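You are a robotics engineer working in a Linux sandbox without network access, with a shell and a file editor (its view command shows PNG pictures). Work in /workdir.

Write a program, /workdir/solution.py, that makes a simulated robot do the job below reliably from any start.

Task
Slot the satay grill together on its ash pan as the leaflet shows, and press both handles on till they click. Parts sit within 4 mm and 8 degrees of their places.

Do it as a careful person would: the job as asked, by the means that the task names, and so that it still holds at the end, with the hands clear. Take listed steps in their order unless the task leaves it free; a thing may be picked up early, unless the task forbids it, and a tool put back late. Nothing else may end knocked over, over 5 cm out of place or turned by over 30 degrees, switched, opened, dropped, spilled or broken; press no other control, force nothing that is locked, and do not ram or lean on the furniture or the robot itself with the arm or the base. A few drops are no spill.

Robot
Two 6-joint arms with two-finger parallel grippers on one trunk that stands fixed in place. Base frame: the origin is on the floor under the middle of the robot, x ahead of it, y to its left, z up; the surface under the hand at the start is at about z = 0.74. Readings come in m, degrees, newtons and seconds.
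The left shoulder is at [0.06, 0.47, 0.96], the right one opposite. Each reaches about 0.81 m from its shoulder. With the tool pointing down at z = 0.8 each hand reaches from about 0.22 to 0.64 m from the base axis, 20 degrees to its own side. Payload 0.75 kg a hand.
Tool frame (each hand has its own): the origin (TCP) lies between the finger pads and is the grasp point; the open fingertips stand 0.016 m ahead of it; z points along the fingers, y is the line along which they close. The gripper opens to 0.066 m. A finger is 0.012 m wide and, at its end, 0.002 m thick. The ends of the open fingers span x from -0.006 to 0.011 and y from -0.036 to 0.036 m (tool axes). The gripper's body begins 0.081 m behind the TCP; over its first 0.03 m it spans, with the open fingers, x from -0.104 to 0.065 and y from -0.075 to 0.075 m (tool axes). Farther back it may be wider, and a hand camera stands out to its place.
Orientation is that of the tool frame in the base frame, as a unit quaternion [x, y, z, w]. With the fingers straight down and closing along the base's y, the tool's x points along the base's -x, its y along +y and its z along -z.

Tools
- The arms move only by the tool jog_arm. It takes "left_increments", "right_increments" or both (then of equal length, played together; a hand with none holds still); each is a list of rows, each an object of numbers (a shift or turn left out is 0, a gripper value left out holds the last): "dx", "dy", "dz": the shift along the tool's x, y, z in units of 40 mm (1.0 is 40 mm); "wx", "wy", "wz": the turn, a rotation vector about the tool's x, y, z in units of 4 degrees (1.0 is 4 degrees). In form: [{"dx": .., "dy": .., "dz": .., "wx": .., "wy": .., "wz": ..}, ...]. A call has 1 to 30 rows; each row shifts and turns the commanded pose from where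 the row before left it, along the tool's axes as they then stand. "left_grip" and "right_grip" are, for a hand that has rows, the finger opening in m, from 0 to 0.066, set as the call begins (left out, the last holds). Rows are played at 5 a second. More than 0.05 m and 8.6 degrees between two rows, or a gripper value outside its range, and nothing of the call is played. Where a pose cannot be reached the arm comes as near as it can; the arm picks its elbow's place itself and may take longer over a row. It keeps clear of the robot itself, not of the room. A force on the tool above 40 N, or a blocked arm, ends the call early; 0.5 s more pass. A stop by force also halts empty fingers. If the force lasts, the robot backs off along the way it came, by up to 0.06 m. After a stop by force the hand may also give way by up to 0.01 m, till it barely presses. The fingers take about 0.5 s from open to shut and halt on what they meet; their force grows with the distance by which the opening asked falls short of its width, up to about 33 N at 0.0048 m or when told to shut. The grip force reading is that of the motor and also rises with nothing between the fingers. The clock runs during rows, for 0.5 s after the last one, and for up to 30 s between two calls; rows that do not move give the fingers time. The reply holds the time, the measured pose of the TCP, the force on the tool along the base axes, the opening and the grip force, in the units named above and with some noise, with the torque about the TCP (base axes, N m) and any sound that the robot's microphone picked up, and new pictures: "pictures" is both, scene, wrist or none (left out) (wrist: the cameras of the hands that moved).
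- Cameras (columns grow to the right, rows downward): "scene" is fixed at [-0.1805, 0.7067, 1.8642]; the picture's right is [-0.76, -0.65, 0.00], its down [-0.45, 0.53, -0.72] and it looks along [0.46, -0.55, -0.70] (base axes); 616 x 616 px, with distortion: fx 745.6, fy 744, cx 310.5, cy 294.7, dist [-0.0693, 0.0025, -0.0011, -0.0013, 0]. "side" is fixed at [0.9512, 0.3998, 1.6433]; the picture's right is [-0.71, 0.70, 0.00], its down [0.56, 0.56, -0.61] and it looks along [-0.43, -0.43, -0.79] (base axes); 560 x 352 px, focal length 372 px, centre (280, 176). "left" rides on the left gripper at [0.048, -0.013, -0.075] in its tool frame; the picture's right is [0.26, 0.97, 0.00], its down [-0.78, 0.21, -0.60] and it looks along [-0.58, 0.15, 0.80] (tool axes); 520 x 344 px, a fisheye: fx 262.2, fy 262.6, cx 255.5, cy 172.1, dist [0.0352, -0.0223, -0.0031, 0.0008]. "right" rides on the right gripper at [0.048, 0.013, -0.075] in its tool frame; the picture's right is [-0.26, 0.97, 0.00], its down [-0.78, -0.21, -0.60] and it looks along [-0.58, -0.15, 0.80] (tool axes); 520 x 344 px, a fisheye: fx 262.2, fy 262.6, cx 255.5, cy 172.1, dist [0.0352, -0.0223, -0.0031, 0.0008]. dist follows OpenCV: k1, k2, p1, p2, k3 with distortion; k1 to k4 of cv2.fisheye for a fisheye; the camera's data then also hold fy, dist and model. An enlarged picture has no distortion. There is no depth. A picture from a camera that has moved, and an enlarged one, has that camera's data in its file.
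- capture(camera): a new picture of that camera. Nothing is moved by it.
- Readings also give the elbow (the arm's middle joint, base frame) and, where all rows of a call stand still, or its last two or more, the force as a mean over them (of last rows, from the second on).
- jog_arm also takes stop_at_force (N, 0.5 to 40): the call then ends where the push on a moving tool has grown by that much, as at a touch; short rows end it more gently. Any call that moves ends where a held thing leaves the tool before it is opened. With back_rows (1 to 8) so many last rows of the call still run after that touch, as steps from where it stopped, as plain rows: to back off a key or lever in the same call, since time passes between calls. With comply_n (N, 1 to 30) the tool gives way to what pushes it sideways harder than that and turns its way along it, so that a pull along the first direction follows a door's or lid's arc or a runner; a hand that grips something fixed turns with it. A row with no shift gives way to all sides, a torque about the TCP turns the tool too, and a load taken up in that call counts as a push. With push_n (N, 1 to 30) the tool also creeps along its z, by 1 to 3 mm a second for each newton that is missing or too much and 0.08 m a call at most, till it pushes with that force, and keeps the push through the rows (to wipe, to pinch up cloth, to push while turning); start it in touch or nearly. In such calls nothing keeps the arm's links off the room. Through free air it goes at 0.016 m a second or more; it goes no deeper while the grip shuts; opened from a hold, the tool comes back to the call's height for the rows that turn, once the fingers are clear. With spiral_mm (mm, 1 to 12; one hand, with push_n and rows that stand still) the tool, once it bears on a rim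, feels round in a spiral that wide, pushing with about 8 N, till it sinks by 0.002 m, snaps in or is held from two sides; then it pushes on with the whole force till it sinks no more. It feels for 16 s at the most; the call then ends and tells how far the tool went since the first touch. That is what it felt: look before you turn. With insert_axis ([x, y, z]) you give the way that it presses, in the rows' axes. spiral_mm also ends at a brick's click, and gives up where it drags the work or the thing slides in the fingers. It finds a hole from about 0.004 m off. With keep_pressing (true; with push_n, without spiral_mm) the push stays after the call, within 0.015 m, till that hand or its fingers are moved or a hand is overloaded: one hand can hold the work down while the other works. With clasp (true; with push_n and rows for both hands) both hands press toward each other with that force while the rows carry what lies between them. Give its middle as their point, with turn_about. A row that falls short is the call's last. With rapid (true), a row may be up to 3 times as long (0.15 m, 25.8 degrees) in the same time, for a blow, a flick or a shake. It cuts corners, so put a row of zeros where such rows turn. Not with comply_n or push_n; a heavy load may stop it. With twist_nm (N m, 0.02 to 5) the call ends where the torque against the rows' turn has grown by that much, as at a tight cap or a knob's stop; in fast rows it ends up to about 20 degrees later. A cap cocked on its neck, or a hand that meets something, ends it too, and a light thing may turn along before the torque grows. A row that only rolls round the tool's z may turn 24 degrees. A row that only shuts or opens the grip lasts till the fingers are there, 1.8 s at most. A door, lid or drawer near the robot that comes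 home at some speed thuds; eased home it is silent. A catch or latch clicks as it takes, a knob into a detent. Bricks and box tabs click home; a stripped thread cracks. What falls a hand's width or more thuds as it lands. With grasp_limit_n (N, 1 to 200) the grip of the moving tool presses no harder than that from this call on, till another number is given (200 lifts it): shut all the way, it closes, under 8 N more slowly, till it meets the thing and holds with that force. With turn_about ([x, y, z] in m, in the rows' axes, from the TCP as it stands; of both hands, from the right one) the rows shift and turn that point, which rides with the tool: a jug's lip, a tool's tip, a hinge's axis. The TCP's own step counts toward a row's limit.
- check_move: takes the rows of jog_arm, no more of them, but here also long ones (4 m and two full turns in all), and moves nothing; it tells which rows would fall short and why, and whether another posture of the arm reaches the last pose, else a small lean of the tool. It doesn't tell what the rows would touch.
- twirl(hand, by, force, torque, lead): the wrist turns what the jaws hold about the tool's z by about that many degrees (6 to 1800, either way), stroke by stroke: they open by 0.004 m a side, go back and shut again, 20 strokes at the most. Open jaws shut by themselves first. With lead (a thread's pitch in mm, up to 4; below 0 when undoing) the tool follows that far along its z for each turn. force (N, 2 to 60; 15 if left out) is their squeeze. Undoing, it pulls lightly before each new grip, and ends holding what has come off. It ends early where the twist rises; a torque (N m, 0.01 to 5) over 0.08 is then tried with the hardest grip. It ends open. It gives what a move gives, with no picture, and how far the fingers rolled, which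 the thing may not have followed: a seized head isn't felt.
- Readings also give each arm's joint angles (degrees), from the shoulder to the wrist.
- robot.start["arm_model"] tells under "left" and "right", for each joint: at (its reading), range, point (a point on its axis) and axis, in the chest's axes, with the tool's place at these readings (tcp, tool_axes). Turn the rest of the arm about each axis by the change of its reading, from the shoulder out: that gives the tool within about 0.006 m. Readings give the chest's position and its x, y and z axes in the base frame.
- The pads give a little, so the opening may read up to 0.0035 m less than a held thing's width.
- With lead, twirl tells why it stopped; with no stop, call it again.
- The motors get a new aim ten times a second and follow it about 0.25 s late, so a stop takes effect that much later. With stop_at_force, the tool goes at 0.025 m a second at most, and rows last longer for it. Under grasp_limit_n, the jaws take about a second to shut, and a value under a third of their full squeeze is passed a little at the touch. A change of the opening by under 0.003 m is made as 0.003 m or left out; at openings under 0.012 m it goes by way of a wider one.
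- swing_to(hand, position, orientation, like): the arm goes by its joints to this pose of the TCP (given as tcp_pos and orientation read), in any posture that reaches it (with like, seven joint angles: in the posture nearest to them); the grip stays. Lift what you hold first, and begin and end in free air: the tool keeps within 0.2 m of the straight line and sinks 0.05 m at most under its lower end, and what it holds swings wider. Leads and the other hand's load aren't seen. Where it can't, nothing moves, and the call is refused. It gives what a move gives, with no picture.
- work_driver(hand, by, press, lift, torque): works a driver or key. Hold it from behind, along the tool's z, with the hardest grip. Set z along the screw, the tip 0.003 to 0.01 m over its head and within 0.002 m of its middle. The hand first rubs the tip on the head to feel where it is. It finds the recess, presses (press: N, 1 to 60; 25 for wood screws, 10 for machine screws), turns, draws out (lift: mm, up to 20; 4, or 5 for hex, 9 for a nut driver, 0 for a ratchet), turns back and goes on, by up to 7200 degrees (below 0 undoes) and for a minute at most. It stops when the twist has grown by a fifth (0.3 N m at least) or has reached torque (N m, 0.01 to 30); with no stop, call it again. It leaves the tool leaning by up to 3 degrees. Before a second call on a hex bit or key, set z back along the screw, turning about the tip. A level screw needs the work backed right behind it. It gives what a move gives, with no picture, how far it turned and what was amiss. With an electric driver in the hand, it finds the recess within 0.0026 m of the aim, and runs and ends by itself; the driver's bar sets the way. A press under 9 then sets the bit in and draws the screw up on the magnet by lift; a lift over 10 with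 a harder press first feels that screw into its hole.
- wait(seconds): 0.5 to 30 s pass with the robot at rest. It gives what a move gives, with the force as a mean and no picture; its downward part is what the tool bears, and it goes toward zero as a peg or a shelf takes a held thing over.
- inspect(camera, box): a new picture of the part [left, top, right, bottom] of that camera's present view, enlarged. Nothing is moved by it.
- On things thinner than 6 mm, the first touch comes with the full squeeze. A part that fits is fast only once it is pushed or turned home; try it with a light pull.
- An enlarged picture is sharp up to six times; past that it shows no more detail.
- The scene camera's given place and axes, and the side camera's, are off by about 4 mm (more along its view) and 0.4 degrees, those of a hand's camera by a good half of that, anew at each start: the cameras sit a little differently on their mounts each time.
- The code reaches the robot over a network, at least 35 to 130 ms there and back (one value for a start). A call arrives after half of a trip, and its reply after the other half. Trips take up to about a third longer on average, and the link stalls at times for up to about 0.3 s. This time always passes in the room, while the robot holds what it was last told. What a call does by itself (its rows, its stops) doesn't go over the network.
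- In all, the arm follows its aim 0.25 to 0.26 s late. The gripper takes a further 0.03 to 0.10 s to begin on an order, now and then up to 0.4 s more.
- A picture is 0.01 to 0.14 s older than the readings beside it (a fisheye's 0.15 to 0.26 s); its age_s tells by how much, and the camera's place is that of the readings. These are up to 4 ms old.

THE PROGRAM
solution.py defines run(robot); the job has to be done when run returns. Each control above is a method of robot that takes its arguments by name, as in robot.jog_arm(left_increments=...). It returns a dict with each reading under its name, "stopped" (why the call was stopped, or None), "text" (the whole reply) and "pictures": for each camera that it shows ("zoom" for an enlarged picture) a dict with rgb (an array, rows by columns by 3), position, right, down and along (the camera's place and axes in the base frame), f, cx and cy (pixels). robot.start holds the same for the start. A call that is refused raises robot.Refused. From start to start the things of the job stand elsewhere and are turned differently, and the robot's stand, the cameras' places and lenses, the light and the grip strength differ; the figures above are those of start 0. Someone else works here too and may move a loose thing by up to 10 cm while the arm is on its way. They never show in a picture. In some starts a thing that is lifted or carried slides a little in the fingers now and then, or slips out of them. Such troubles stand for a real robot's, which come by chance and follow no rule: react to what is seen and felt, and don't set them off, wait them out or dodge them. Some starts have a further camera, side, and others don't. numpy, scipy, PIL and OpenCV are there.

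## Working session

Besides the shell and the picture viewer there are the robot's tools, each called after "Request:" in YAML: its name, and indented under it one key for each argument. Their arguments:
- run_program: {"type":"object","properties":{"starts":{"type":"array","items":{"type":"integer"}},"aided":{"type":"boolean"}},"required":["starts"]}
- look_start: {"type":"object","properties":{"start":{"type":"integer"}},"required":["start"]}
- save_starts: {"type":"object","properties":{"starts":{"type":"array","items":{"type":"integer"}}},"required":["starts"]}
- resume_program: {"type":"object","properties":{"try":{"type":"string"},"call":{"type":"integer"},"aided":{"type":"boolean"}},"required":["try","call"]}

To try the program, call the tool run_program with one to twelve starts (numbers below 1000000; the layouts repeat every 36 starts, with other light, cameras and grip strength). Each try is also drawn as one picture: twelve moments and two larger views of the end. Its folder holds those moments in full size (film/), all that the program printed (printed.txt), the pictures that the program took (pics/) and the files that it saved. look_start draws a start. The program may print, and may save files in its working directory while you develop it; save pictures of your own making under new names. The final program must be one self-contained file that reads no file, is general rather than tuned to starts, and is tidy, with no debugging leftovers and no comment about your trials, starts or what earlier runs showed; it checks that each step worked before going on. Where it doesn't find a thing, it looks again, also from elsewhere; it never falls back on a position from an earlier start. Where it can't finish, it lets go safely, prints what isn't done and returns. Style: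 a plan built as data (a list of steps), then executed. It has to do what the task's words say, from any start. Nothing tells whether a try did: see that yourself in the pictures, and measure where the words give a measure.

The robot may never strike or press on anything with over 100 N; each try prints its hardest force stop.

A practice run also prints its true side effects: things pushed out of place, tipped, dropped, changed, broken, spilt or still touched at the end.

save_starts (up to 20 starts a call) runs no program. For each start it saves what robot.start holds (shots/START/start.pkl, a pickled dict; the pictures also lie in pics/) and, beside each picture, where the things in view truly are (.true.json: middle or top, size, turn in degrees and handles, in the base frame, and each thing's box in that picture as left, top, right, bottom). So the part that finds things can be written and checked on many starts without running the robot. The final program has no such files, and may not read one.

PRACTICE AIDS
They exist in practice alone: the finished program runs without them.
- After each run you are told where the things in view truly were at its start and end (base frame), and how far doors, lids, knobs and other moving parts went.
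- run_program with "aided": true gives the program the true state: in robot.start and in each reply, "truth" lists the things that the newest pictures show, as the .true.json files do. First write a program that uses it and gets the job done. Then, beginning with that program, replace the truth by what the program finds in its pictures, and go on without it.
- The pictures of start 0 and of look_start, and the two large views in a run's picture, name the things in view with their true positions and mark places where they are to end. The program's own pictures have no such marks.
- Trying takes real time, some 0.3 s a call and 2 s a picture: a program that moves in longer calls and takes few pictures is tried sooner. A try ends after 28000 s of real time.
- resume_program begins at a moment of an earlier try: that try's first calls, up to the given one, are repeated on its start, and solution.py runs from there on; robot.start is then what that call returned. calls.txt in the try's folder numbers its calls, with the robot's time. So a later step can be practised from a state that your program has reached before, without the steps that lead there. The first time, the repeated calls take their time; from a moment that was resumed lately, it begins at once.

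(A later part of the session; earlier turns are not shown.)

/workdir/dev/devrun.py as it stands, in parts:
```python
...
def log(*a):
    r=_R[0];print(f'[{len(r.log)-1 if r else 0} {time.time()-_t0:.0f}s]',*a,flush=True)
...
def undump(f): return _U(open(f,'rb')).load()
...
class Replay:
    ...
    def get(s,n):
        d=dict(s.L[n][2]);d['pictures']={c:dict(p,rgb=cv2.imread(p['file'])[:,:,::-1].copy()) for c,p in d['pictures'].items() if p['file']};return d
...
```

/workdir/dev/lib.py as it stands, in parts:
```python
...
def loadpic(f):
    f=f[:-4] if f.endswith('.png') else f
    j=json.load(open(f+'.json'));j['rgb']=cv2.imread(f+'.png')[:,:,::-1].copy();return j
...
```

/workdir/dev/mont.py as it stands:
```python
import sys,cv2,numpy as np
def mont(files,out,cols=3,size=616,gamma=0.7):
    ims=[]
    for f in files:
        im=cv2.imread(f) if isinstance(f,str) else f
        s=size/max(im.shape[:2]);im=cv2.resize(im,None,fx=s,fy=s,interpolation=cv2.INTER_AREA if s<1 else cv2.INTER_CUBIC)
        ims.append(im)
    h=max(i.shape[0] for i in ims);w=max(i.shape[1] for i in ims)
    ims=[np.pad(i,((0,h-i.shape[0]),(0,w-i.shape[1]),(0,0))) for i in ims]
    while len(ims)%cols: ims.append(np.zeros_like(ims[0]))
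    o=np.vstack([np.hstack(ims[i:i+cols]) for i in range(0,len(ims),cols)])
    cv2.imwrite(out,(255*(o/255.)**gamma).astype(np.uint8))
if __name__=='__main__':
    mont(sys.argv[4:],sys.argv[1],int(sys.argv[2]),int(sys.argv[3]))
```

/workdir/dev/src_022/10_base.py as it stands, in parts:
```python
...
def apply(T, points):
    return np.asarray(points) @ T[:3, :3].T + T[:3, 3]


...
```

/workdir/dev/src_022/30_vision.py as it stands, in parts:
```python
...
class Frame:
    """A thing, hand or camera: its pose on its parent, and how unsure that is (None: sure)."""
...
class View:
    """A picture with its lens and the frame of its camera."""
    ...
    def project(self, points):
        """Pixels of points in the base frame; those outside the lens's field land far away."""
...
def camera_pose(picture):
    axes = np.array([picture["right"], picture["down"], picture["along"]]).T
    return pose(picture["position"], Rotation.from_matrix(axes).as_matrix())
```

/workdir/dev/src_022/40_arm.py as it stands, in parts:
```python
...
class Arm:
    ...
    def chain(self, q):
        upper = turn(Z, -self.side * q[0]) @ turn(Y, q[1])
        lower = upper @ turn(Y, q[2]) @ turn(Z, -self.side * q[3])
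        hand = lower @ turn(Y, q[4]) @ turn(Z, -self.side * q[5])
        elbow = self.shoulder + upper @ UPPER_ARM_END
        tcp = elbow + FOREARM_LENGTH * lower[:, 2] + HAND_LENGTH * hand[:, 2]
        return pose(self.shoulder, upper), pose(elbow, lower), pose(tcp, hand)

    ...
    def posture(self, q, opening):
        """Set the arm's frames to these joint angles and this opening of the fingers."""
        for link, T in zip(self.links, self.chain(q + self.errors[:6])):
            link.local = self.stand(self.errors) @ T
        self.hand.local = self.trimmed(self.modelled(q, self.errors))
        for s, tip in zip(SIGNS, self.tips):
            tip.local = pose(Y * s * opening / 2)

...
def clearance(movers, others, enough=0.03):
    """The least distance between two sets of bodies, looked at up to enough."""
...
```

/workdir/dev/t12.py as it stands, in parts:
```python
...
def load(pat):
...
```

```bash
cd /workdir && cat src/60_grips.py; cat dev/t12.py dev/t18.py dev/ed.py dev/stub.py; cat dev/q.sh dev/s.sh dev/l.sh
```

```text
# ------------------------------------------------------------------------------ grips

Grips = namedtuple("Grips", "poses widths costs")
# The gripper as balls in the tool's x-z plane: x, z and radius.
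BALLS = np.array([(3, 9, 9), (0, -15, 17), (0, -48, 30), (0, -95, 42), (48, -90, 30), (-72, -114, 42),
                  (0, -160, 40), (0, -205, 48)]) * MM
HOOK_PLAY = 10


def face_grips(shape, points):
    """Grips on a plate's faces at these points, from every side on which its edge is near."""
    for (x, z), lean in itertools.product(points, range(-180, 180, 10)):
        T = tool_pose((x * MM, 0, z * MM), 0, lean)
        tip, behind = shape.outside(apply(T, np.outer((13, -42), Z * MM))).min(1)
        if tip < 0.1 * MM and behind > 2.5 * MM:
            yield T, 3, 0


def tip_grips(points, leans, heading, width, cost=0.0):
    """Grips that bring the lower corner of the fingertips to the height of these points."""
    for (x, z), lean in itertools.product(points, leans):
        height = z + FINGER_HALF_WIDTH * abs(np.sin(lean * DEG))
        yield tool_pose((x * MM, 0, height * MM), heading, lean) @ pose(-FINGERTIP * Z), width, cost


def rolled_grips(shape, roll):
    """Grips from above on a block that lies rolled over."""
    _, width, height = np.abs(roll[:3, :3] @ (shape.high - shape.low))
    lying = pose(height / 2 * Z) @ roll @ pose(-shape.middle)
    for T, *rest in tip_grips(mirrored((0, 4), (21, 4)), range(-48, 49, 12), 0, width / MM):
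        yield inverse(lying) @ T, *rest


def hooks(shape, along):
    """Poses of the shut fingers that end a little way off the side of a lying part, this far along it."""
    top = min(shape.high[2] / MM, 25)
    for heading, lean in itertools.product((55, 90, 125), range(-40, 57, 8)):
        place = np.array([along, shape.high[1] / MM + HOOK_PLAY + max(lean, 0) / 7, top - 5.5 + FINGER_HALF_WIDTH * abs(np.sin(lean * DEG))])
        yield tool_pose(place * MM, heading, lean) @ pose(-FINGERTIP * Z), 0, abs(heading - 90) / 35


def collect(weight, *lists):
    """Each grip with the hand either way round. It costs the more, the harder the part's weight turns it."""
    rows = [(T @ flip @ pose(-FINGERTIP * X), width * MM, cost)
            for T, width, cost in itertools.chain(*lists) for flip in HALF_TURNS]
    poses, widths, costs = map(np.array, zip(*rows))
    offsets = (poses @ pose(12 * MM * Z + FINGERTIP * X))[:, 0, 3]
    return Grips(poses, widths, costs + (offsets / 0.06) ** 2 + (offsets * weight / 0.085) ** 4)


def mirrored(*points):
    return sorted({(s * x, z) for x, z in points for s in SIGNS})


GRIPS = {kind: collect(WEIGHTS[kind], *lists) for kind, lists in {
    "end plate": [face_grips(SHAPES["end plate"], mirrored((0, 93), (9, 93), (31, 64), (52, 28), (0, 11)))],
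    "dividing plate": [face_grips(SHAPES["dividing plate"], mirrored((0, 52), (15, 52), (31, 52), (52, 28), (0, 11)))],
    "side plate": [face_grips(SHAPES["side plate"], mirrored((0, 55), (18, 57), (27, 56), (36, 55), (45, 56), (54, 57)))],
    "grate": [tip_grips(mirrored(point), range(-45, 46, 3), 0, 4, cost)
              for point, cost in (((0, 29), 0), ((0, 34), 1.5), ((8, 34), 4))]
    + [tip_grips([(0, z)], range(-45, 46, 3), 90, 28, cost) for z, cost in ((29, 1), (34, 2))],
    "bar": [tip_grips(mirrored((0, 1.4), (14, 1.4), (28, 1.4), (48, 1.4)), range(-56, 57, 8), 0, 8)],
    "handle": [tip_grips([(0, 6)], range(-48, 49, 6), 0, 22), tip_grips(mirrored((13, 6)), range(-48, 49, 12), 0, 22, 3)]
    + [rolled_grips(SHAPES["handle"], roll) for roll in ROLLS[1:]],
}.items()}
PRESSES = collect(0, tip_grips([(0, SHAPES["handle"].high[2] / MM)], range(-48, 49, 6), 0, 0))
HOOKS = {kind: {along: collect(0, hooks(SHAPES[kind], along)) for along in places}
         for kind, places in (("grate", [0]), ("bar", [0, -42, 42]), ("handle", [0, -18, 18]))}
# The outer end plate's rack, by which the board can be held once it is empty.
RACK = np.array([*RACKS[2][1:3], 0]) * MM
RACK_GRIPS = collect(0, [(shifted(T, RACK), *rest) for T, *rest in tip_grips([(15, 2.5)], (10, 16), 0, 20)])


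def way_out(tools):
    """The direction nearest to straight up in which open fingers come off a part."""
    across = tools[..., :3, 1]
    return unit(Z - across * across[..., 2:] - 0.05 * tools[..., :3, 2] * np.abs(across[..., 2:]))


def crowding(first, second):
    """For each pair out of two stacks of grips on one part, how much the two hands are in each other's way."""
    a, b = (np.einsum("nij,bj->nbi", poses[:, :3], np.c_[np.insert(BALLS[:, :2], 1, 0, 1), np.ones(len(BALLS))])
            for poses in (first, second))
    room = np.min([cdist(a[:, i], b[:, j]) - BALLS[i, 2] - BALLS[j, 2]
                   for i, j in itertools.product(range(len(BALLS)), repeat=2)], 0)
    return np.where(room > 6 * MM, (12 * MM / np.maximum(room, MM)) ** 2, np.inf)


Hold = namedtuple("Hold", "arm part where grip width opening")


class Holds:
    """What it costs one arm to hold a part at each of some poses (rows) by each of some grips (columns).

    At first only the arm's reach is counted. Whether the hand has room is checked on demand.
    """

    def __init__(self, cell, arm, part, grips, places, surcharges, rises):
        self.cell, self.arm, self.part, self.grips, self.places = cell, arm, part, grips, np.array(places)
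        tools = (self.places[:, None] @ grips.poses).reshape(-1, 4, 4)
        raised = tools.copy()
        raised[:, :3, 3] += way_out(tools) * np.repeat(np.broadcast_to(rises, len(places)), len(grips.poses))[:, None]
        lowest = (tools[:, 2, [0, 2]] @ BALLS[:, :2].T - BALLS[:, 2])[:, 3:].min(1) + tools[:, 2, 3] - BOARD_TOP
        costs = np.maximum(arm.strain(tools), arm.strain(raised)) + 1.5 * (1 + tools[:, 2, 2])
        costs += np.where(lowest > 0, np.maximum(1 - lowest / 0.06, 0) * 2, np.inf)
        self.costs = costs.reshape(len(places), -1) + np.reshape(surcharges, (-1, 1)) + grips.costs / 2
        self.openings = {}

    def confirm(self, row, column):
        """Tells whether this cost already takes the room into account; from now on it does."""
        if (row, column) in self.openings:
            return True
        cell, arm, place, width = self.cell, self.arm, self.places[row], self.grips.widths[column]
        q = arm.joints_for(place @ self.grips.poses[column])
        bulk = [body for body in arm.gripper + arm.links if body not in arm.tips]
        gone = [self.part] + cell.other(arm).gripper + cell.other(arm).links
        self.openings[row, column], surcharge = None, np.inf
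        room = min(cell.room(arm, q, min(width + 14 * MM, WIDE_OPEN), gone + arm.tips, 15 * MM), clearance(
            [Frame(self.grips.poses[column], shape=PALM)], [Frame(pose(), shape=self.part.shape)]))
        if room > 1.5 * MM:
            for play, least, price in ((28, 0.7, 0), (21, 0.7, 0.1), (14, 0.7, 0.4), (9, 0.7, 1.2), (5, 0.5, 4), (4, -2, 12)):
                opening = min(width + play * MM, WIDE_OPEN)
                if cell.room(arm, q, opening + play * MM / 4, gone + bulk, 2 * MM) > least * MM:
                    self.openings[row, column], surcharge = opening, price + (8 * MM / room) ** 2
                    break
        self.costs[row, column] += surcharge
        return False

    def best(self, column):
        return self, self.costs[:, column].argmin(), column

    def hold(self, row, column):
        return Hold(self.arm, self.part, self.places[row], self.grips.poses[column], self.grips.widths[column],
                    self.openings[row, column])


class InHand:
    """The hold that an arm already has on a part, as a table with one entry that costs nothing."""

    def __init__(self, arm):
        self.arm, self.costs = arm, np.zeros((1, 1))
        self.grips = Grips(inverse(arm.held.local)[None], np.array([arm.held_width]), np.zeros(1))

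    def confirm(self, row, column):
        return True

    def best(self, column):
        return self, 0, column


# Poses of a part's middle, from the board's, at which one hand may pass it to the other.
MEETINGS = np.array([pose((x, y, z), turn(Z, yaw) @ turn(X, tilt) @ turn(Y, roll))
                     for x, y, z in ((-0.12, 0, 0.15), (-0.12, 0.08, 0.15), (-0.11, 0.04, 0.23))
                     for yaw in range(0, 360, 20) for tilt in (0, -30, 30) for roll in range(-180, 180, 20)])


class Meetings:
    """What it costs to pass a part from each grip of one arm (rows) to each grip of the other (columns).

    At first only the room for the two hands is counted. A place to meet is sought on demand.
    """

    def __init__(self, cell, part, source, seat):
        self.cell, self.part, self.tables, self.arm = cell, part, (source, seat), seat.arm
        self.places = cell.board.pose @ MEETINGS @ pose(-part.shape.middle)
        self.costs, self.found, self.strains = crowding(source.grips.poses, seat.grips.poses), {}, {}

    def strain(self, table, column):
        if (table, column) not in self.strains:
            tools = self.places @ table.grips.poses[column]
            self.strains[table, column] = table.arm.strain(tools) + np.maximum(0.5 + tools[:, 2, 2], 0) ** 2
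        return self.strains[table, column]

    def confirm(self, row, column):
        if (row, column) in self.found:
            return True
        source, seat = self.tables
        giver, taker = source.arm, seat.arm
        strains = self.strain(source, row) + self.strain(seat, column) + 0.05 * (1 - self.places[:, 2, 2])
        self.found[row, column], surcharge = None, np.inf
        for k in np.argsort(strains)[:8]:
            giver.posture(giver.joints_for(self.places[k] @ source.grips.poses[row]), 0.025)
            things = [thing for thing in self.cell.things() if thing is not self.part]
            free = (clearance(giver.gripper + giver.links + [Frame(self.places[k], shape=self.part.shape)], things) > 0.02
                    and self.cell.room(taker, taker.joints_for(self.places[k] @ seat.grips.poses[column]), 0.025,
                                       [self.part], 7 * MM) > 6 * MM)
            giver.posture(giver.joints, giver.opening)
            if free:
                self.found[row, column], surcharge = self.places[k], strains[k]
                break
        self.costs[row, column] += surcharge
        return False

    def hold(self, row, column):
        grips = self.tables[1].grips
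        return Hold(self.arm, self.part, self.found[row, column], grips.poses[column], grips.widths[column],
                    min(grips.widths[column] + 0.022, WIDE_OPEN))


# Ways to get a part from its source to its seat. Each gives its least cost and the holds along it.

def directly(source, seat):
    costs = source.costs.min(0) + seat.costs.min(0)
    return costs.min(), [source.best(costs.argmin()), seat.best(costs.argmin())]


def hand_to_hand(source, meetings, seat):
    costs = source.costs.min(0)[:, None] + meetings.costs + seat.costs.min(0)
    first, second = np.unravel_index(costs.argmin(), costs.shape)
    return costs.min() + 2.5, [source.best(first), (meetings, first, second), seat.best(second)]


def by_the_board(source, down, up, seat):
    there, onward = source.costs.min(0) + down.costs, up.costs + seat.costs.min(0)
    costs = there.min(1) + onward.min(1)
    spot = costs.argmin()
    first, second = there[spot].argmin(), onward[spot].argmin()
    return costs.min() + 2.5, [source.best(first), (down, spot, first), (up, spot, second), seat.best(second)]


def by_raking(hook, pick):
    return hook.costs.min() + pick.costs.min(), [table.best(table.costs.min(0).argmin()) for table in (hook, pick)]


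def cheapest(ways):
    """The holds along the cheapest of these ways, each given as a function and its arguments."""
    queue = [(0, k) for k in range(len(ways))]
    while queue and queue[0][0] < 80:
        _, k = heapq.heappop(queue)
        cost, entries = ways[k][0](*ways[k][1:])
        entries_by_effort = sorted(entries[::-1], key=lambda entry: isinstance(entry[0], Meetings))
        if cost < 80 and (not queue or cost <= queue[0][0]) and all(t.confirm(*at) for t, *at in entries_by_effort):
            if entries[0][0] is not entries[1][0]: log('way', ways[k][0].__name__, round(cost, 1), describe(entries))
            return [table.hold(*at) for table, *at in entries if not isinstance(table, InHand)]
        heapq.heappush(queue, (cost, k))
    return None


import sys;sys.path.insert(0,'/workdir/dev')
from lib import *
def jac(arm,q):
    u,l,h=arm.chain(q)
    axes=np.array([-arm.side*Z,u[:3,1],u[:3,1],-arm.side*l[:3,2],l[:3,1],-arm.side*h[:3,2]])
    piv=np.array([arm.shoulder]*2+[l[:3,3]]+[apply(h,-HAND_LENGTH*Z)]*3)
    return np.c_[np.cross(axes,h[:3,3]-piv),axes]
def load(pat):
    rows=[]
    for d in sorted(glob.glob('/workdir/runs/'+pat+'*')):
        L=pickle.load(open(d+'/log.pkl','rb'))
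        arms={}
        for h,s in(('left',1),('right',-1)):
            a=Arm.__new__(Arm);a.side=s;a.shoulder=np.add(L[0][2]['chest position'],L[0][2]['arm_model'][h]['point'][1]);arms[h]=a
        for i,(n,k,r) in enumerate(L):
            for h,a in arms.items():
                if h+'_increments' in k:
                    q=np.delete(r[h+'_joint angles'],2);T=a.chain(q)[-1]
                    j=i-1
                    while h+'_joint angles' not in L[j][2]: j-=1
                    q0=np.delete(L[j][2][h+'_joint angles'],2)
                    w=apply(T,-HAND_LENGTH*Z)-a.shoulder;st=np.linalg.norm(w)
                    tau=jac(a,q)@np.r_[r[h+'_force'],r[h+'_ft_torque']]
                    rows.append(dict(run=os.path.basename(d),i=i,h=h,q=q,dq=q-q0,st=st,F=np.array(r[h+'_force']),Fr=np.dot(r[h+'_force'],w/st),tau=tau,stop=r['stopped'],n=len(k[h+'_increments']),text=r['text']))
    return rows
if __name__=='__main__':
    R=load('017')
    for a in (.3,.4,.5,.54,.56,.57,.575,.58,.585,.59,.595,.6):
        m=[r for r in R if a<r['st']<a+(.005 if a>=.57 else .02) and not r['stop']]
        if m:
            t=np.abs([r['tau'] for r in m]);F=np.array([r['F'] for r in m])
            print(a,len(m),'tau90',np.percentile(t,90,0).round(2),'Fr',np.percentile([r['Fr'] for r in m],[1,10,50,90,99]).round(),'Fz',np.percentile(F[:,2],[5,95]).round(1))
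    print([r for r in R if r['stop']][0]['text'])
import sys;sys.path.insert(0,'/workdir/dev')
from t12 import *
R=load(sys.argv[1]);a,b=int(sys.argv[2]),int(sys.argv[3])
np.set_printoptions(precision=1,suppress=True,linewidth=200)
for r in R:
    if a<=r['i']<=b: print(r['i'],r['h'][0],r['n'],'st %.3f'%r['st'],'q',r['q'][1:3],'dq',r['dq'][[0,1,2,4]],'tau',r['tau'][[0,1,2,4]],'F',r['F'].round(),'Fr %.0f'%r['Fr'],(r['stop'] or '')[11:18])
def sub(f,a,b,n=1):
    import glob
    if '/' not in f: f=glob.glob(f'/workdir/src/{f}*')[0]
    s=open(f).read(); assert a in s,(f,a); open(f,'w').write(s.replace(a,b,n))
def cut(f,a,b,new):
    import glob
    f=glob.glob(f'/workdir/src/{f}*')[0];s=open(f).read();i=s.index(a);j=s.index(b,i) if b else len(s);open(f,'w').write(s[:i]+new+s[j:])
import sys;sys.path.insert(0,'/workdir/dev')
import lib
run=lib.wrap(lib.run)
#!/bin/bash
# troubles of runs: dev/q.sh 017
for d in /workdir/runs/$1*; do echo "== $(basename $d)"; grep -a 'TROUBLE\|REPLY\|LOST\|Error\|Trouble\|BOARD\|Not in\|grill is\|forget' $d/printed.txt | grep -av "REPLY \['heard: snap'\]" | sed 's/ [0-9]*s\]/]/; s/; the commanded.*//; s/(the readings.*//' | uniq -c | tr -s ' ' | cut -c1-${2:-130}; done
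#!/bin/bash
# summary of runs: dev/s.sh 009
for d in /workdir/runs/$1*; do echo "== $d"; grep -a "${2:-PLACED\|TROUBLE\|REPLY\|LOST\|Error\|Trouble}" $d/printed.txt | sed 's/\[(.*trim.*//' | tr -s ' ' | cut -c1-${3:-150}; done
#!/bin/bash
# dev/l.sh run from to [exclude] : log lines between call numbers
grep -a '^\[' /workdir/runs/$1/printed.txt | awk -v a=$2 -v b=$3 '{n=substr($1,2)+0} n>=a&&n<=b' | grep -av "${4:-zzz}" | sed 's/\[(.*trim.*//; s/stopped in row \([0-9]*\).*\] \[/STOP \1 [/; s/stopped in row.*/STOP/; s/ [0-9]*s\]/]/' | tr -s ' ' | cut -c1-${5:-150}
```

```bash
cd /workdir && cat dev/lib.py | head -120; dev/l.sh 022_start15 318 372 zzz 170; python3 dev/t18.py 022_start15 318 372 | grep ' l '
```

```text
import os
os.environ['OPENBLAS_NUM_THREADS']='1'
import glob,json,pickle,time,sys
for _f in sorted(glob.glob('/workdir/src/*.py')): exec(compile(open(_f).read(),_f,'exec'))
np.set_printoptions(legacy='1.25',suppress=True,precision=2,linewidth=170)
from mont import mont
def loadpic(f):
    f=f[:-4] if f.endswith('.png') else f
    j=json.load(open(f+'.json'));j['rgb']=cv2.imread(f+'.png')[:,:,::-1].copy();return j
def overlay(view,bodies,s=2,wanted=None):
    im=cv2.resize(view.rgb[:,:,::-1].astype(np.uint8),None,fx=s,fy=s,interpolation=cv2.INTER_CUBIC)
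    t=trace(view,bodies,wanted or [b for b in bodies if b.traced],4)
    if t is None: return im
    o,m=search(view,t,np.full(len(t.body),4.));ok=((np.abs(o)<1.0)&(m>0.15)).any(1)
    for p,k in zip(t.pixel,ok): cv2.circle(im,tuple((((p+.5)*s-.5)*16).astype(int)),int(8*s),(0,255,0) if k else (0,0,255),-1,cv2.LINE_AA,4)
    return im
def mmdeg(v): return np.r_[v[:3]/MM,v[3:]/DEG]
TABLE_=Shape(table=[block((-215,400),(-560,700),(-30,-10))])
def truth_scene(truth):
    b=[t for t in truth if 'board' in t['name']][0]['centre']
    board=Frame(pose((b[0],b[1],0.75)),shape=BOARD,kind='board')
    B=[board,Frame(pose(),board,TABLE_,traced=False,kind='table'),Frame(pose((0.015,0,0)),board,PAN,kind='pan')]
    for k,x,y,yaw in RACKS: B.append(Frame(pose((x*MM,y*MM,0),turn(Z,yaw)),board,SHAPES[k],kind=k))
    for t in truth:
        k=t['name'].split()[-1]
        if k in('grate','bar','handle') and t['tilt']==0:
            B.append(Frame(pose((*t['centre'][:2],t['foot_top_z'][0]),turn(Z,t['yaw']+(0 if k=='grate' else 90))),None,SHAPES[k],kind=k))
    return B
MOUNT0={'left':pose(np.array([47.67,-12.38,-74.8])*MM,Rotation.from_rotvec([-31.15,-23.98,72.44],degrees=True).as_matrix()),'right':pose(np.array([47.57,12.63,-75.0])*MM,Rotation.from_rotvec([-25.68,-33.37,100.8],degrees=True).as_matrix())}
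def loadlog(run):
    """log with file names of the pictures filled in"""
    L=pickle.load(open(f'/workdir/runs/{run}/log.pkl','rb'));F={c:iter(sorted(glob.glob(f'/workdir/runs/{run}/pics/*_{c}.png'),key=lambda f:int(os.path.basename(f).split('_')[0]))) for c in('left','right','scene','side','zoom')}
    for n,k,d in L:
        for c,p in d['pictures'].items(): p['file']=next(F[c])
    return L
exec(open('/workdir/dev/devrun.py').read())
[318] glide right 2 miss 0.71 mm 0.32 deg 
[320] glide right 1 miss 1.78 mm 0.32 deg 
[321] grasp right grate 3.5 [ 0.99 -0.01 1.53 0.24 -0.05 0.05]
[322] way directly 2.4 r#0 c2.4 lean33 at(-9,48) w4/25 s558 n1
[324] travel right 27 err [ 0.12 -0.03 0.78 0.2 -0.63 -0.27]
[325] aim left 4.909151639529259 31 [-0.17 0.06 0.1 ]
[326] travel left 21 err [-0.01 -0.1 -0.05 0.07 -0.18 -0.1 ]
[331] see grate 111 0.82 [-0.46 -0.01 0.31 -0.13 0.08 -0.1 ] 
[332] line [-0.38 -0.1 1.54 -0.2 -0.11 -0.04]
[333] down 78 [-3.89 -0.09 81.2 -0.25 -0.17 -0.01] [1.8, 2.2, 2.8]
[334] down 78 [-6.72 1.66 73.6 0.47 0.25 0.01] [-10.4, -8.3, -2.4]
[335] down 69 [-5.02 -0.68 71.61 0.02 0.1 0.01] [-15.6, -13.9, -0.9]
[336] down 69 [-4.1 0.89 65.33 0.24 0.15 -0.26] [-0.1, 0.9, 0.2]
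[337] down 66 [-1.24 0.43 67.13 0.01 0.03 -0.18] [-2.4, -2.7, 1.5]
[338] down 55 [ 0.12 0.22 56.01 0.1 0.13 -0.15] [-5.8, -6.0, 1.3]
[343] see grate 62 0.69 [-0.13 -0.1 -0.12 -0.09 0.14 -0.07] 
[344] down 34 [-1.05 0.18 34.06 0.15 0.12 0.18] [3.9, 2.9, 0.3]
[345] down 16 [-1.06 0.57 17.25 0.17 0.27 0.21] [-5.2, -5.2, 1.0]
[346] down -2 [ 0.11 0.63 1.48 -0.03 -0.06 0.36] [2.1, 1.0, 2.1]
[354] see grate 35 0.53 [-2.7 -0.71 1.62 0.45 1.75 0.48] 
[354] PLACED left grate 2.6 mm 1.9 deg [ 0.64 47.41 7.61]
[354] way directly 4.4 r#0 c2.3 lean31 at(-9,51) w4/25 s562 n8 | r#0 c2.1 lean33 at(-9,51) w4/25 s557 n45
[355] travel right 1 err [-0.11 -0.55 0.82 -0.14 -0.05 0.12]
[359] see grate 22 0.67 [-0.56 2.65 -0.07 -0.81 -0.95 -1.13] 
[360] glide right 1 miss 2.04 mm 0.17 deg 
[363] glide right 2 miss 0.34 mm 0.22 deg 
[364] grasp right grate 3.5 [-0.61 0.03 0.04 0.15 -0.09 -0.16]
[364] way directly 1.2 r#0 c1.2 lean33 at(-10,51) w4/25 s556 n1
[364] aim left 5.966125063767155 31 [-0.23 0.08 0.13]
[365] travel left 5 err [-3.04 -2.57 -2.65 -1.26 -2.61 -5.2 ]
[370] see grate 30 0.73 [ 2.38 0.52 -1.91 0.25 -0.92 0.39] 
[371] down -2 [-0.73 0.59 -0.27 -0.05 -0.02 -0.15] [-14.5, -13.8, 0.9]
326 l 22 st 0.430 q [ 37.6 100.8] dq [ 3.8 11.7 21.4 16.8] tau [-0.  -2.2 -1.7  0. ] F [ 2. -2.  4.] Fr 2 
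327 l 1 st 0.430 q [ 37.6 100.8] dq [0. 0. 0. 0.] tau [-1.4  0.4  1.3  0.9] F [-1.  5. -0.] Fr -5 
365 l 6 st 0.413 q [ 40.7 105.2] dq [4.5 3.4 4.7 3.7] tau [ 0.5 -2.1 -1.5  0. ] F [ 1. -2.  4.] Fr 2 
366 l 1 st 0.422 q [ 40.8 102.9] dq [-1.9  0.1 -2.3 -2.1] tau [-0.6  3.2  2.1 -0.4] F [-1.  2. -6.] Fr -2 
```

```bash
cd /workdir && cat > /tmp/a.py <<'E'
import sys;sys.path.insert(0,'/workdir/dev')
from lib import *
L=pickle.load(open('/workdir/runs/022_start15/log.pkl','rb'))
last=None
for i in range(324,372):
    n,k,r=L[i]
    if 'left_joint angles' in r:
        q=r['left_joint angles']
        if q!=last: print(i,n,[x for x in k if 'incre' in x or 'grip' in x],q,r['left_force'],r['t'])
        last=q
print(L[365][1]); print(L[365][2]['text'][:900])
print(L[327][1])
E
python3 /tmp/a.py; cat dev/devrun.py
```

```text
324 jog_arm ['right_increments'] [71.9, 25.9, 0.0, 79.4, -35.2, 55.2, 51.9] [0.1, -0.6, -0.2] 505.6
326 jog_arm ['left_increments'] [75.7, 37.6, 0.0, 100.8, -99.3, 72.0, -16.2] [2.0, -2.1, 4.3] 511.8
327 jog_arm ['left_increments'] [75.7, 37.6, 0.0, 100.8, -99.0, 72.0, -16.6] [-0.7, 4.9, -0.5] 512.6
332 jog_arm ['right_increments'] [75.7, 37.5, 0.0, 100.7, -99.0, 71.9, -16.6] [-1.9, 3.9, -1.3] 515.8
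334 jog_arm ['right_increments'] [75.7, 37.5, 0.0, 100.6, -98.9, 71.9, -16.6] [-0.6, 0.5, -2.0] 523.9
335 jog_arm ['right_increments'] [75.7, 37.5, 0.0, 100.6, -98.9, 71.8, -16.6] [-0.1, 0.3, -0.9] 525.4
336 jog_arm ['right_increments'] [75.7, 37.5, 0.0, 100.5, -98.9, 71.8, -16.6] [-0.4, -0.4, -1.1] 531.4
337 jog_arm ['right_increments'] [75.7, 37.4, 0.0, 100.5, -98.9, 71.8, -16.6] [-0.2, 0.2, -1.3] 534.5
348 jog_arm ['right_increments', 'right_grip'] [75.7, 37.4, 0.0, 100.5, -98.9, 71.7, -16.6] [-0.3, 0.1, -1.3] 549.2
360 jog_arm ['right_increments'] [75.7, 37.3, 0.0, 100.5, -98.9, 71.7, -16.6] [-0.8, 0.3, -0.3] 561.9
365 jog_arm ['left_increments'] [80.2, 40.7, 0.0, 105.2, -97.2, 75.4, -9.4] [1.0, -2.2, 4.2] 570.0
366 jog_arm ['left_increments'] [78.3, 40.8, 0.0, 102.9, -97.2, 73.3, -13.4] [-0.8, 2.4, -6.4] 570.9
371 jog_arm ['right_increments'] [78.2, 40.7, 0.0, 102.7, -97.2, 73.2, -13.5] [-1.2, 0.2, -6.0] 573.6
{'left_increments': [{'dx': -0.4650264, 'dy': -0.3608012, 'dz': -0.2255355, 'wx': 0.1979205, 'wy': -0.0992333, 'wz': 0.3469378}, {'dx': -0.4720091, 'dy': -0.3710965, 'dz': -0.4202767, 'wx': 0.0234788, 'wy': -0.0337946, 'wz': 0.0012701}, {'dx': -0.3922979, 'dy': -0.3752758, 'dz': -0.3950333, 'wx': -0.0175818, 'wy': 0.0230857, 'wz': 0.0192169}, {'dx': -0.2009518, 'dy': -0.2246927, 'dz': -0.2263781, 'wx': -0.0308081, 'wy': 0.0370531, 'wz': 0.0178475}, {'dx': -0.0535942, 'dy': -0.0646707, 'dz': -0.0641931, 'wx': -0.0117872, 'wy': 0.0136231, 'wz': 0.005862}, {'dx': 0.0, 'dy': 0.0, 'dz': 0.0, 'wx': 0.0, 'wy': 0.0, 'wz': 0.0}]}
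t: 570.0
left_tcp_pos: [0.3265, 0.0517, 0.8719]
left_orientation: [0.743, 0.133, 0.634, 0.166]
left_force: [1.0, -2.2, 4.2]
left_ft_torque: [-0.02, 0.32, -0.34]
left_width: 0.0656
left_finger_force: 0.1
left_joint angles: [80.2, 40.7, 0.0, 105.2, -97.2, 75.4, -9.4]
left_elbow: [0.1012, 0.233, 1.148]
left hand out of reach, approached as far as the arm can: row 3 (row 3: the arm would meet the robot's body; short by 0.016 m and 0.0 degrees)
right_tcp_pos: [0.4741, 0.0167, 0.8177]
right_orientation: [-0.648, 0.701, 0.208, 0.212]
right_force: [-0.6, -1.3, 0.0]
right_ft_torque: [0.19, -0.08, -0.07]
right_width: 0.0035
right_finger_force: 33.1
right_joint angles: [42.4, 52.9, 0.0, 58.9, 33.0, 47.2, -61.3]
right_elbow: [0.263, -0.2839, 1.0939]
left joints allow a turn about the tool's z of: [160.0, -180.0]
chest position: [0.0001, 0.0002, 0.96]
chest axes: [[1.0, 0.0, 0.0], [0.0, 1.0, 0.0], [0
{'left_increments': [{'dx': 0.2049009, 'dy': 0.13442, 'dz': 0.0114233, 'wx': -0.025463, 'wy': 0.0016981, 'wz': -0.3771054}]}
# dev wrapper: exec'd after lib; logging + recording
_t0=time.time();_R=[None]
def log(*a):
    r=_R[0];print(f'[{len(r.log)-1 if r else 0} {time.time()-_t0:.0f}s]',*a,flush=True)
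class Rec:
    def __init__(s,robot):
        s.r=robot;s.log=[('start',{},s.strip(robot.start))];s.start=robot.start;s.Refused=robot.Refused;_R[0]=s
    def strip(s,r):
        d=dict(r);d['pictures']={k:{a:b for a,b in v.items() if a!='rgb'} for k,v in r.get('pictures',{}).items()};return d
    def __getattr__(s,n):
        if n.startswith('__'): raise AttributeError(n)
        f=getattr(s.r,n)
        def g(**k):
            t=time.time();r=f(**k);d=s.strip(r);d['wall']=time.time()-t;s.log.append((n,k,d));return r
        return g
    def save(s): pickle.dump(s.log,open('log.pkl','wb'))
def snap(name,views,bodies,wanted=None):
    if _R[0] is None: return
    ims=[overlay(v,bodies,1.25,wanted) for v in views];mont(ims,f'o{len(_R[0].log)-1:04d}_{name}.jpg'.replace(' ','_'),len(ims),650,0.75)
def wrap(main):
    def run(robot):
        import traceback
        r=Rec(robot)
        try: main(r)
        except Exception: traceback.print_exc(file=sys.stdout)
        r.save();print('\n'*3000)
    return run
class _P(pickle.Pickler):
    def persistent_id(s,o):
        if isinstance(o,Rec): return ('robot',)
        if isinstance(o,Shape): return ('shape',_shapes().index(o))
        if isinstance(o,np.ndarray) and o.ndim==3 and o.dtype==np.float32 and o.shape[2]==3 and o.shape[0]>300: return ('img',cv2.imencode('.png',o.astype(np.uint8))[1].tobytes())
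class _U(pickle.Unpickler):
    def persistent_load(s,p):
        return _R[0] if p[0]=='robot' else _shapes()[p[1]] if p[0]=='shape' else cv2.imdecode(np.frombuffer(p[1],np.uint8),1).astype('f')
def _shapes(): return [*SHAPES.values(),PAN,BOARD,TABLE,KEEP_OUT,*FINGER_TIPS.values(),*FINGER_ROOTS.values(),PALM,FOREARM,UPPER_ARM,LEAFLET,WALL]
def dump(o,f):
    if _R[0] is None: return
    with open(f,'wb') as h:_P(h).dump(o)
def undump(f): return _U(open(f,'rb')).load()
def describe(entries):
    o=[]
    for t,r,c in entries:
        if isinstance(t,InHand): continue
        h=t.hold(r,c);T=h.where@h.grip;g=h.grip@pose(FINGERTIP*X)
        o.append(f"{h.arm.name[0]}#{r} c{t.costs[r,c]:.1f} lean{np.degrees(np.arccos(-T[2,2])):.0f} at({g[0,3]/MM:.0f},{g[2,3]/MM:.0f}) w{h.width/MM:.0f}/{h.opening/MM:.0f} s{h.arm.stretch(T)/MM:.0f} n{len(getattr(t,'openings',None) or t.found)}")
    return ' | '.join(o)
def job(robot,upto=99,state=None):
    if state:
        f=undump(state);n=int(state.split('_')[-1][:-4]);robot.log+=[robot.log[0]]*n;patch(f)
    else:
        f=Fitter(robot);f.prepare()
    for s in PLAN[:upto]:
        if s.name not in f.fitted: f.carry_out(s)
    dump(f,f'state_{len(robot.log)-1}.pkl');f.cell.withdraw();return f
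class Replay:
    """feeds the logged replies of a run, from call n on"""
    Refused=KeyError
    def __init__(s,run,n=0):
        s.L=pickle.load(open(f'/workdir/runs/{run}/log.pkl','rb'));s.n=n;s.run=run
        F={c:iter(sorted(glob.glob(f'/workdir/runs/{run}/pics/*_{c}.png'),key=lambda f:-int(os.path.basename(f).split('_')[0]))) for c in('left','right','scene','side','zoom')}
        for nm,k,d in s.L[::-1]:
            for c,p in d['pictures'].items():
                if 'file' not in p: p['file']=next(F[c],None)
        s.start=s.get(n)
    def get(s,n):
        d=dict(s.L[n][2]);d['pictures']={c:dict(p,rgb=cv2.imread(p['file'])[:,:,::-1].copy()) for c,p in d['pictures'].items() if p['file']};return d
    def __getattr__(s,nm):
        if nm.startswith('__'): raise AttributeError(nm)
        def g(**k):
            s.n+=1
            if s.n>=len(s.L) or s.L[s.n][0]!=nm: raise SystemExit(f'replay ends at {s.n}')
            return s.get(s.n)
        return g
def log_reply(a):
    x=[l[:260] for l in a.reply['text'].split('\n') if l and not l.startswith(('left','right','chest','t:','stops so far'))]
    if x: log('REPLY',x,a.reply[a.name+'_force'])
def patch(f):
    c=f.cell;f.__dict__.setdefault('clicked',set());f.__dict__.setdefault('draws',0);c.board.kind='kitting board'
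    if not hasattr(c,'table'):
        c.table=c.furniture[0];c.table.attach(None)
        for t in c.furniture[1:]+[c.leaflet]: t.attach(c.table)
    for a in c.arms: a.__dict__.setdefault('heard_click',False)
    if not hasattr(c,'furniture'): c.furniture=[Frame(pose(),c.board,s,traced=False) for s in (TABLE,WALL,KEEP_OUT)];f.origin=None
```

```bash
cd /workdir && cat > /tmp/a.py <<'E'
import sys;sys.path.insert(0,'/workdir/dev')
from lib import *
import re
from collections import Counter
C=Counter()
for d in sorted(glob.glob('/workdir/runs/0[12]*')):
    if not os.path.exists(d+'/log.pkl'): continue
    L=pickle.load(open(d+'/log.pkl','rb'))
    for i,(n,k,r) in enumerate(L):
        for l in r.get('text','').split('\n'):
            if l.startswith(('left ','right ')) and 'joints allow' not in l:
                print(os.path.basename(d),i,len(k.get('left_increments',k.get('right_increments',[]))),l[:260], r['left_tcp_pos'],r['right_tcp_pos'])
E
python3 /tmp/a.py | sed 's/out of reach, approached as far as the arm can/OOR/' | cut -c1-330 | tail -40
```

```text
022_start15 365 6 left hand OOR: row 3 (row 3: the arm would meet the robot's body; short by 0.016 m and 0.0 degrees) [0.3265, 0.0517, 0.8719] [0.4741, 0.0167, 0.8177]
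```

```bash
cd /workdir && grep -n -B1 -A3 "KEEP_OUT\|^PALM\|^FOREARM\|^UPPER_ARM\|^WALL" src/20_shapes.py | head -60; cat > /tmp/a.py <<'E'
import sys;sys.path.insert(0,'/workdir/dev')
from lib import *
import lib
lib._R[0]=None
f=undump('/workdir/runs/022_start15/state_364.pkl')
c=f.cell;a=c.arms[0]
q=np.array([80.2, 40.7, 105.2, -97.2, 75.4, -9.4])
a.posture(q,.066)
u,l,h=a.chain(q)
print('elbow',l[:3,3],'wrist',apply(h,-HAND_LENGTH*Z),'tcp',h[:3,3],'axes',h[:3,:3].T)
for n,b in (('palm',a.hand),('upper',a.links[0]),('fore',a.links[1])):
    P=apply(b.pose,b.shape.skin);print(n,clearance([b],[c.furniture[2]],.1),P[np.hypot(P[:,0],P[:,1]).argmin()],P.min(0),P.max(0))
print(c.furniture[2].pose)
E
python3 /tmp/a.py
```

```text
169-TABLE = Shape(table=[block((-215, 570), (-610, 900), (-40, -10))])
170:WALL = Shape(unknown=[block((-600, 570), (-700, -590), (-10, 900))])
171-# Room that is left to the things at the table's left end, and the leaflet from the middle of its foot.
172:KEEP_OUT = Shape(unknown=[block((50, 400), (470, 900), (-10, 100))])
173-LEAFLET = Shape(paper=[block((0, 3), about(0, 420), (0, 300)) @ turn(Y, 30).T, block((3, 190), about(0, 420), (0, 3))])
174-
175-# The robot: a finger from its tip back, the gripper's body in the tool frame, and the arm's links.
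--
181-FINGER_ROOTS = {s: Shape(robot=np.array(loft(*FINGER[1:])) * (1, s, 1)) for s in SIGNS}
182:PALM = Shape(robot=[block((-22, 22), (-76, 76), (-110, -81)), block((-35, 30), (-28, 28), (-222, -110)),
183-                    block((22, 68), (-27, 27), (-104, -76)), block((-108, -35), (-42, 42), (-136, -92))])
184:FOREARM = Shape(robot=[block((-33, 33), (-33, 33), (-30, 320))])
185:UPPER_ARM = Shape(robot=[block((-25, 25), (-35, 35), (0, 270)), block((-25, 80), (-35, 35), (270, 325))])
186-
187-
elbow [0.1  0.23 1.15] wrist [0.13 0.07 0.9 ] tcp [0.33 0.05 0.87] axes [[ 0.16  0.41  0.9 ]
 [-0.01 -0.91  0.41]
 [ 0.99 -0.07 -0.14]]
palm 0.1 [0.12 0.02 0.88] [ 0.12 -0.02  0.77] [0.28 0.14 0.96]
upper 0.1 [0.08 0.19 1.15] [0.03 0.19 0.94] [0.15 0.49 1.22]
fore 0.1 [0.12 0.02 0.9 ] [0.07 0.02 0.86] [0.18 0.28 1.19]
[[ 1.   -0.    0.    0.47]
 [ 0.    1.    0.   -0.03]
 [ 0.    0.    1.    0.75]
 [ 0.    0.    0.    1.  ]]
```

View /workdir/start0/pics/000_side.png

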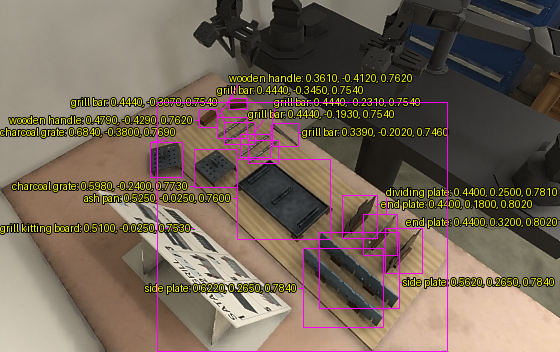

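```bash
cd /workdir && ls shots | head -30 | tr '\n' ' '; ls shots/0 shots/0/pics; python3 - <<'E'
import cv2
a=cv2.imread('/workdir/shots/0/pics/000_scene.png');b=cv2.imread('/workdir/shots/0/pics/000_side.png')
import numpy as np
g=lambda im:(255*(im/255.)**0.55).astype('uint8')
b=cv2.resize(b,None,fx=1.75,fy=1.75)
cv2.imwrite('/workdir/v/plat.png',np.hstack([g(a),g(b)]))
E
```

```text
0 1 10 11 12 13 14 15 16 17 2 3 4 5 6 7 8 9 shots/0:
pics
start.pkl

shots/0/pics:
000_left.json
000_left.png
000_left.true.json
000_right.json
000_right.png
000_right.true.json
000_scene.json
000_scene.png
000_scene.true.json
000_side.json
000_side.png
000_side.true.json
```

View /workdir/v/plat.png

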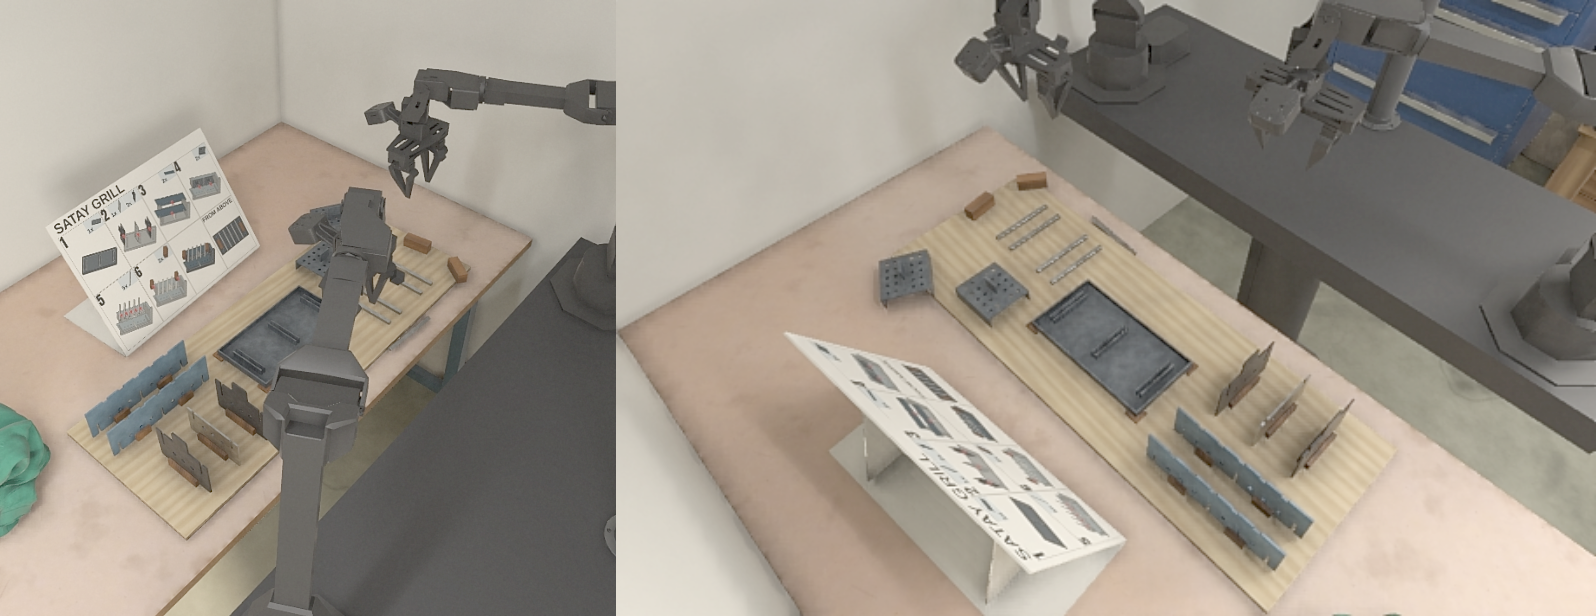

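```bash
cd /workdir && sed -n '/^class View/,/^def /p' src/30_vision.py | head -60; cat > /tmp/a.py <<'E'
import sys;sys.path.insert(0,'/workdir/dev')
from lib import *
from scipy.optimize import least_squares
V={n:(lambda p:View(p,Frame(camera_pose(p))))(loadpic(f'/workdir/shots/0/pics/000_{n}.png')) for n in('scene','side')}
obs=[('scene',(581,238)),('scene',(350,478)),('side',((1075-616)/1.75,98/1.75)),('side',((1595-616)/1.75,425/1.75))]
r=least_squares(lambda p:np.concatenate([V[n].project(np.array([p[0],p[2+i],p[1]]))-px for i,(n,px) in enumerate(obs)]),[.15,.85,-.5,0,-.5,.5])
print(r.x*1000,r.fun)
r=least_squares(lambda p:V['side'].project(np.array([p[0],p[1],r.x[1]]))-((1378-616)/1.75,120/1.75),[-.1,0]);print('mast',r.x*1000)
E
python3 /tmp/a.py
```

```text
class View:
    """A picture with its lens and the frame of its camera."""

    def __init__(self, picture, frame):
        self.rgb, self.frame = np.asarray(picture["rgb"], "f"), frame
        self.focal = np.array([picture["f"], picture.get("fy", picture["f"])])
        self.centre = np.array([picture["cx"], picture["cy"]]) - 0.5
        self.dist = np.array(picture.get("dist", np.zeros(5)), float)
        self.fisheye = picture.get("model") == "fisheye"
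        self.size = np.array(self.rgb.shape[1::-1])
        self.blinds, self.seen, self.match = [], 0, 0.0

    def frozen(self, moving, doubt):
        """This view as it stays valid after the camera and the moving bodies have gone elsewhere."""
        view = copy.copy(self)
        view.frame = Frame(self.frame.pose, doubt=doubt)
        view.blinds = [Frame(body.pose, shape=body.shape, traced=False) for body in moving]
        return view

    def project(self, points):
        """Pixels of points in the base frame; those outside the lens's field land far away."""
        x, y, z = np.moveaxis(apply(inverse(self.frame.pose), points), -1, 0)
        k, r = self.dist, np.hypot(x, y) + 1e-12
        angle = np.arctan2(r, z)
        if self.fisheye:
            grow = angle * np.polyval([*k[::-1], 1], angle ** 2) / r
            u, v = x * grow, y * grow
        else:
            x, y = x / np.maximum(z, 1e-6), y / np.maximum(z, 1e-6)
            r2 = x * x + y * y
            grow = np.polyval([k[4], k[1], k[0], 1], r2)
            u = x * grow + 2 * k[2] * x * y + k[3] * (r2 + 2 * x * x)
            v = y * grow + 2 * k[3] * x * y + k[2] * (r2 + 2 * y * y)
        return np.where((angle < 1.04)[..., None], np.stack([u, v], -1) * self.focal + self.centre, -1e4)

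    def rays(self, pixels):
        lens = np.array([[self.focal[0], 0, self.centre[0]], [0, self.focal[1], self.centre[1]], [0, 0, 1]])
        undo = cv2.fisheye.undistortPoints if self.fisheye else cv2.undistortPoints
        flat = undo(np.array(pixels, float).reshape(-1, 1, 2), lens, self.dist).reshape(-1, 2)
        return unit(np.c_[flat, np.ones(len(flat))]) @ self.frame.pose[:3, :3].T

    def shows(self, pixels, margin=0):
        return np.all((pixels >= margin) & (pixels <= self.size - 1 - margin), -1)

    def colours(self, pixels):
        return cv2.remap(self.rgb, pixels.astype("f"), None, cv2.INTER_LINEAR, borderMode=cv2.BORDER_REPLICATE)


def cast(bodies, origin, rays):
[ 178.81  833.39 -616.67  180.45 -469.18  580.25] [-3.34 -3.02  2.39  2.23 -0.45  0.73  0.3  -0.48]
mast [-206.58   10.97]
```

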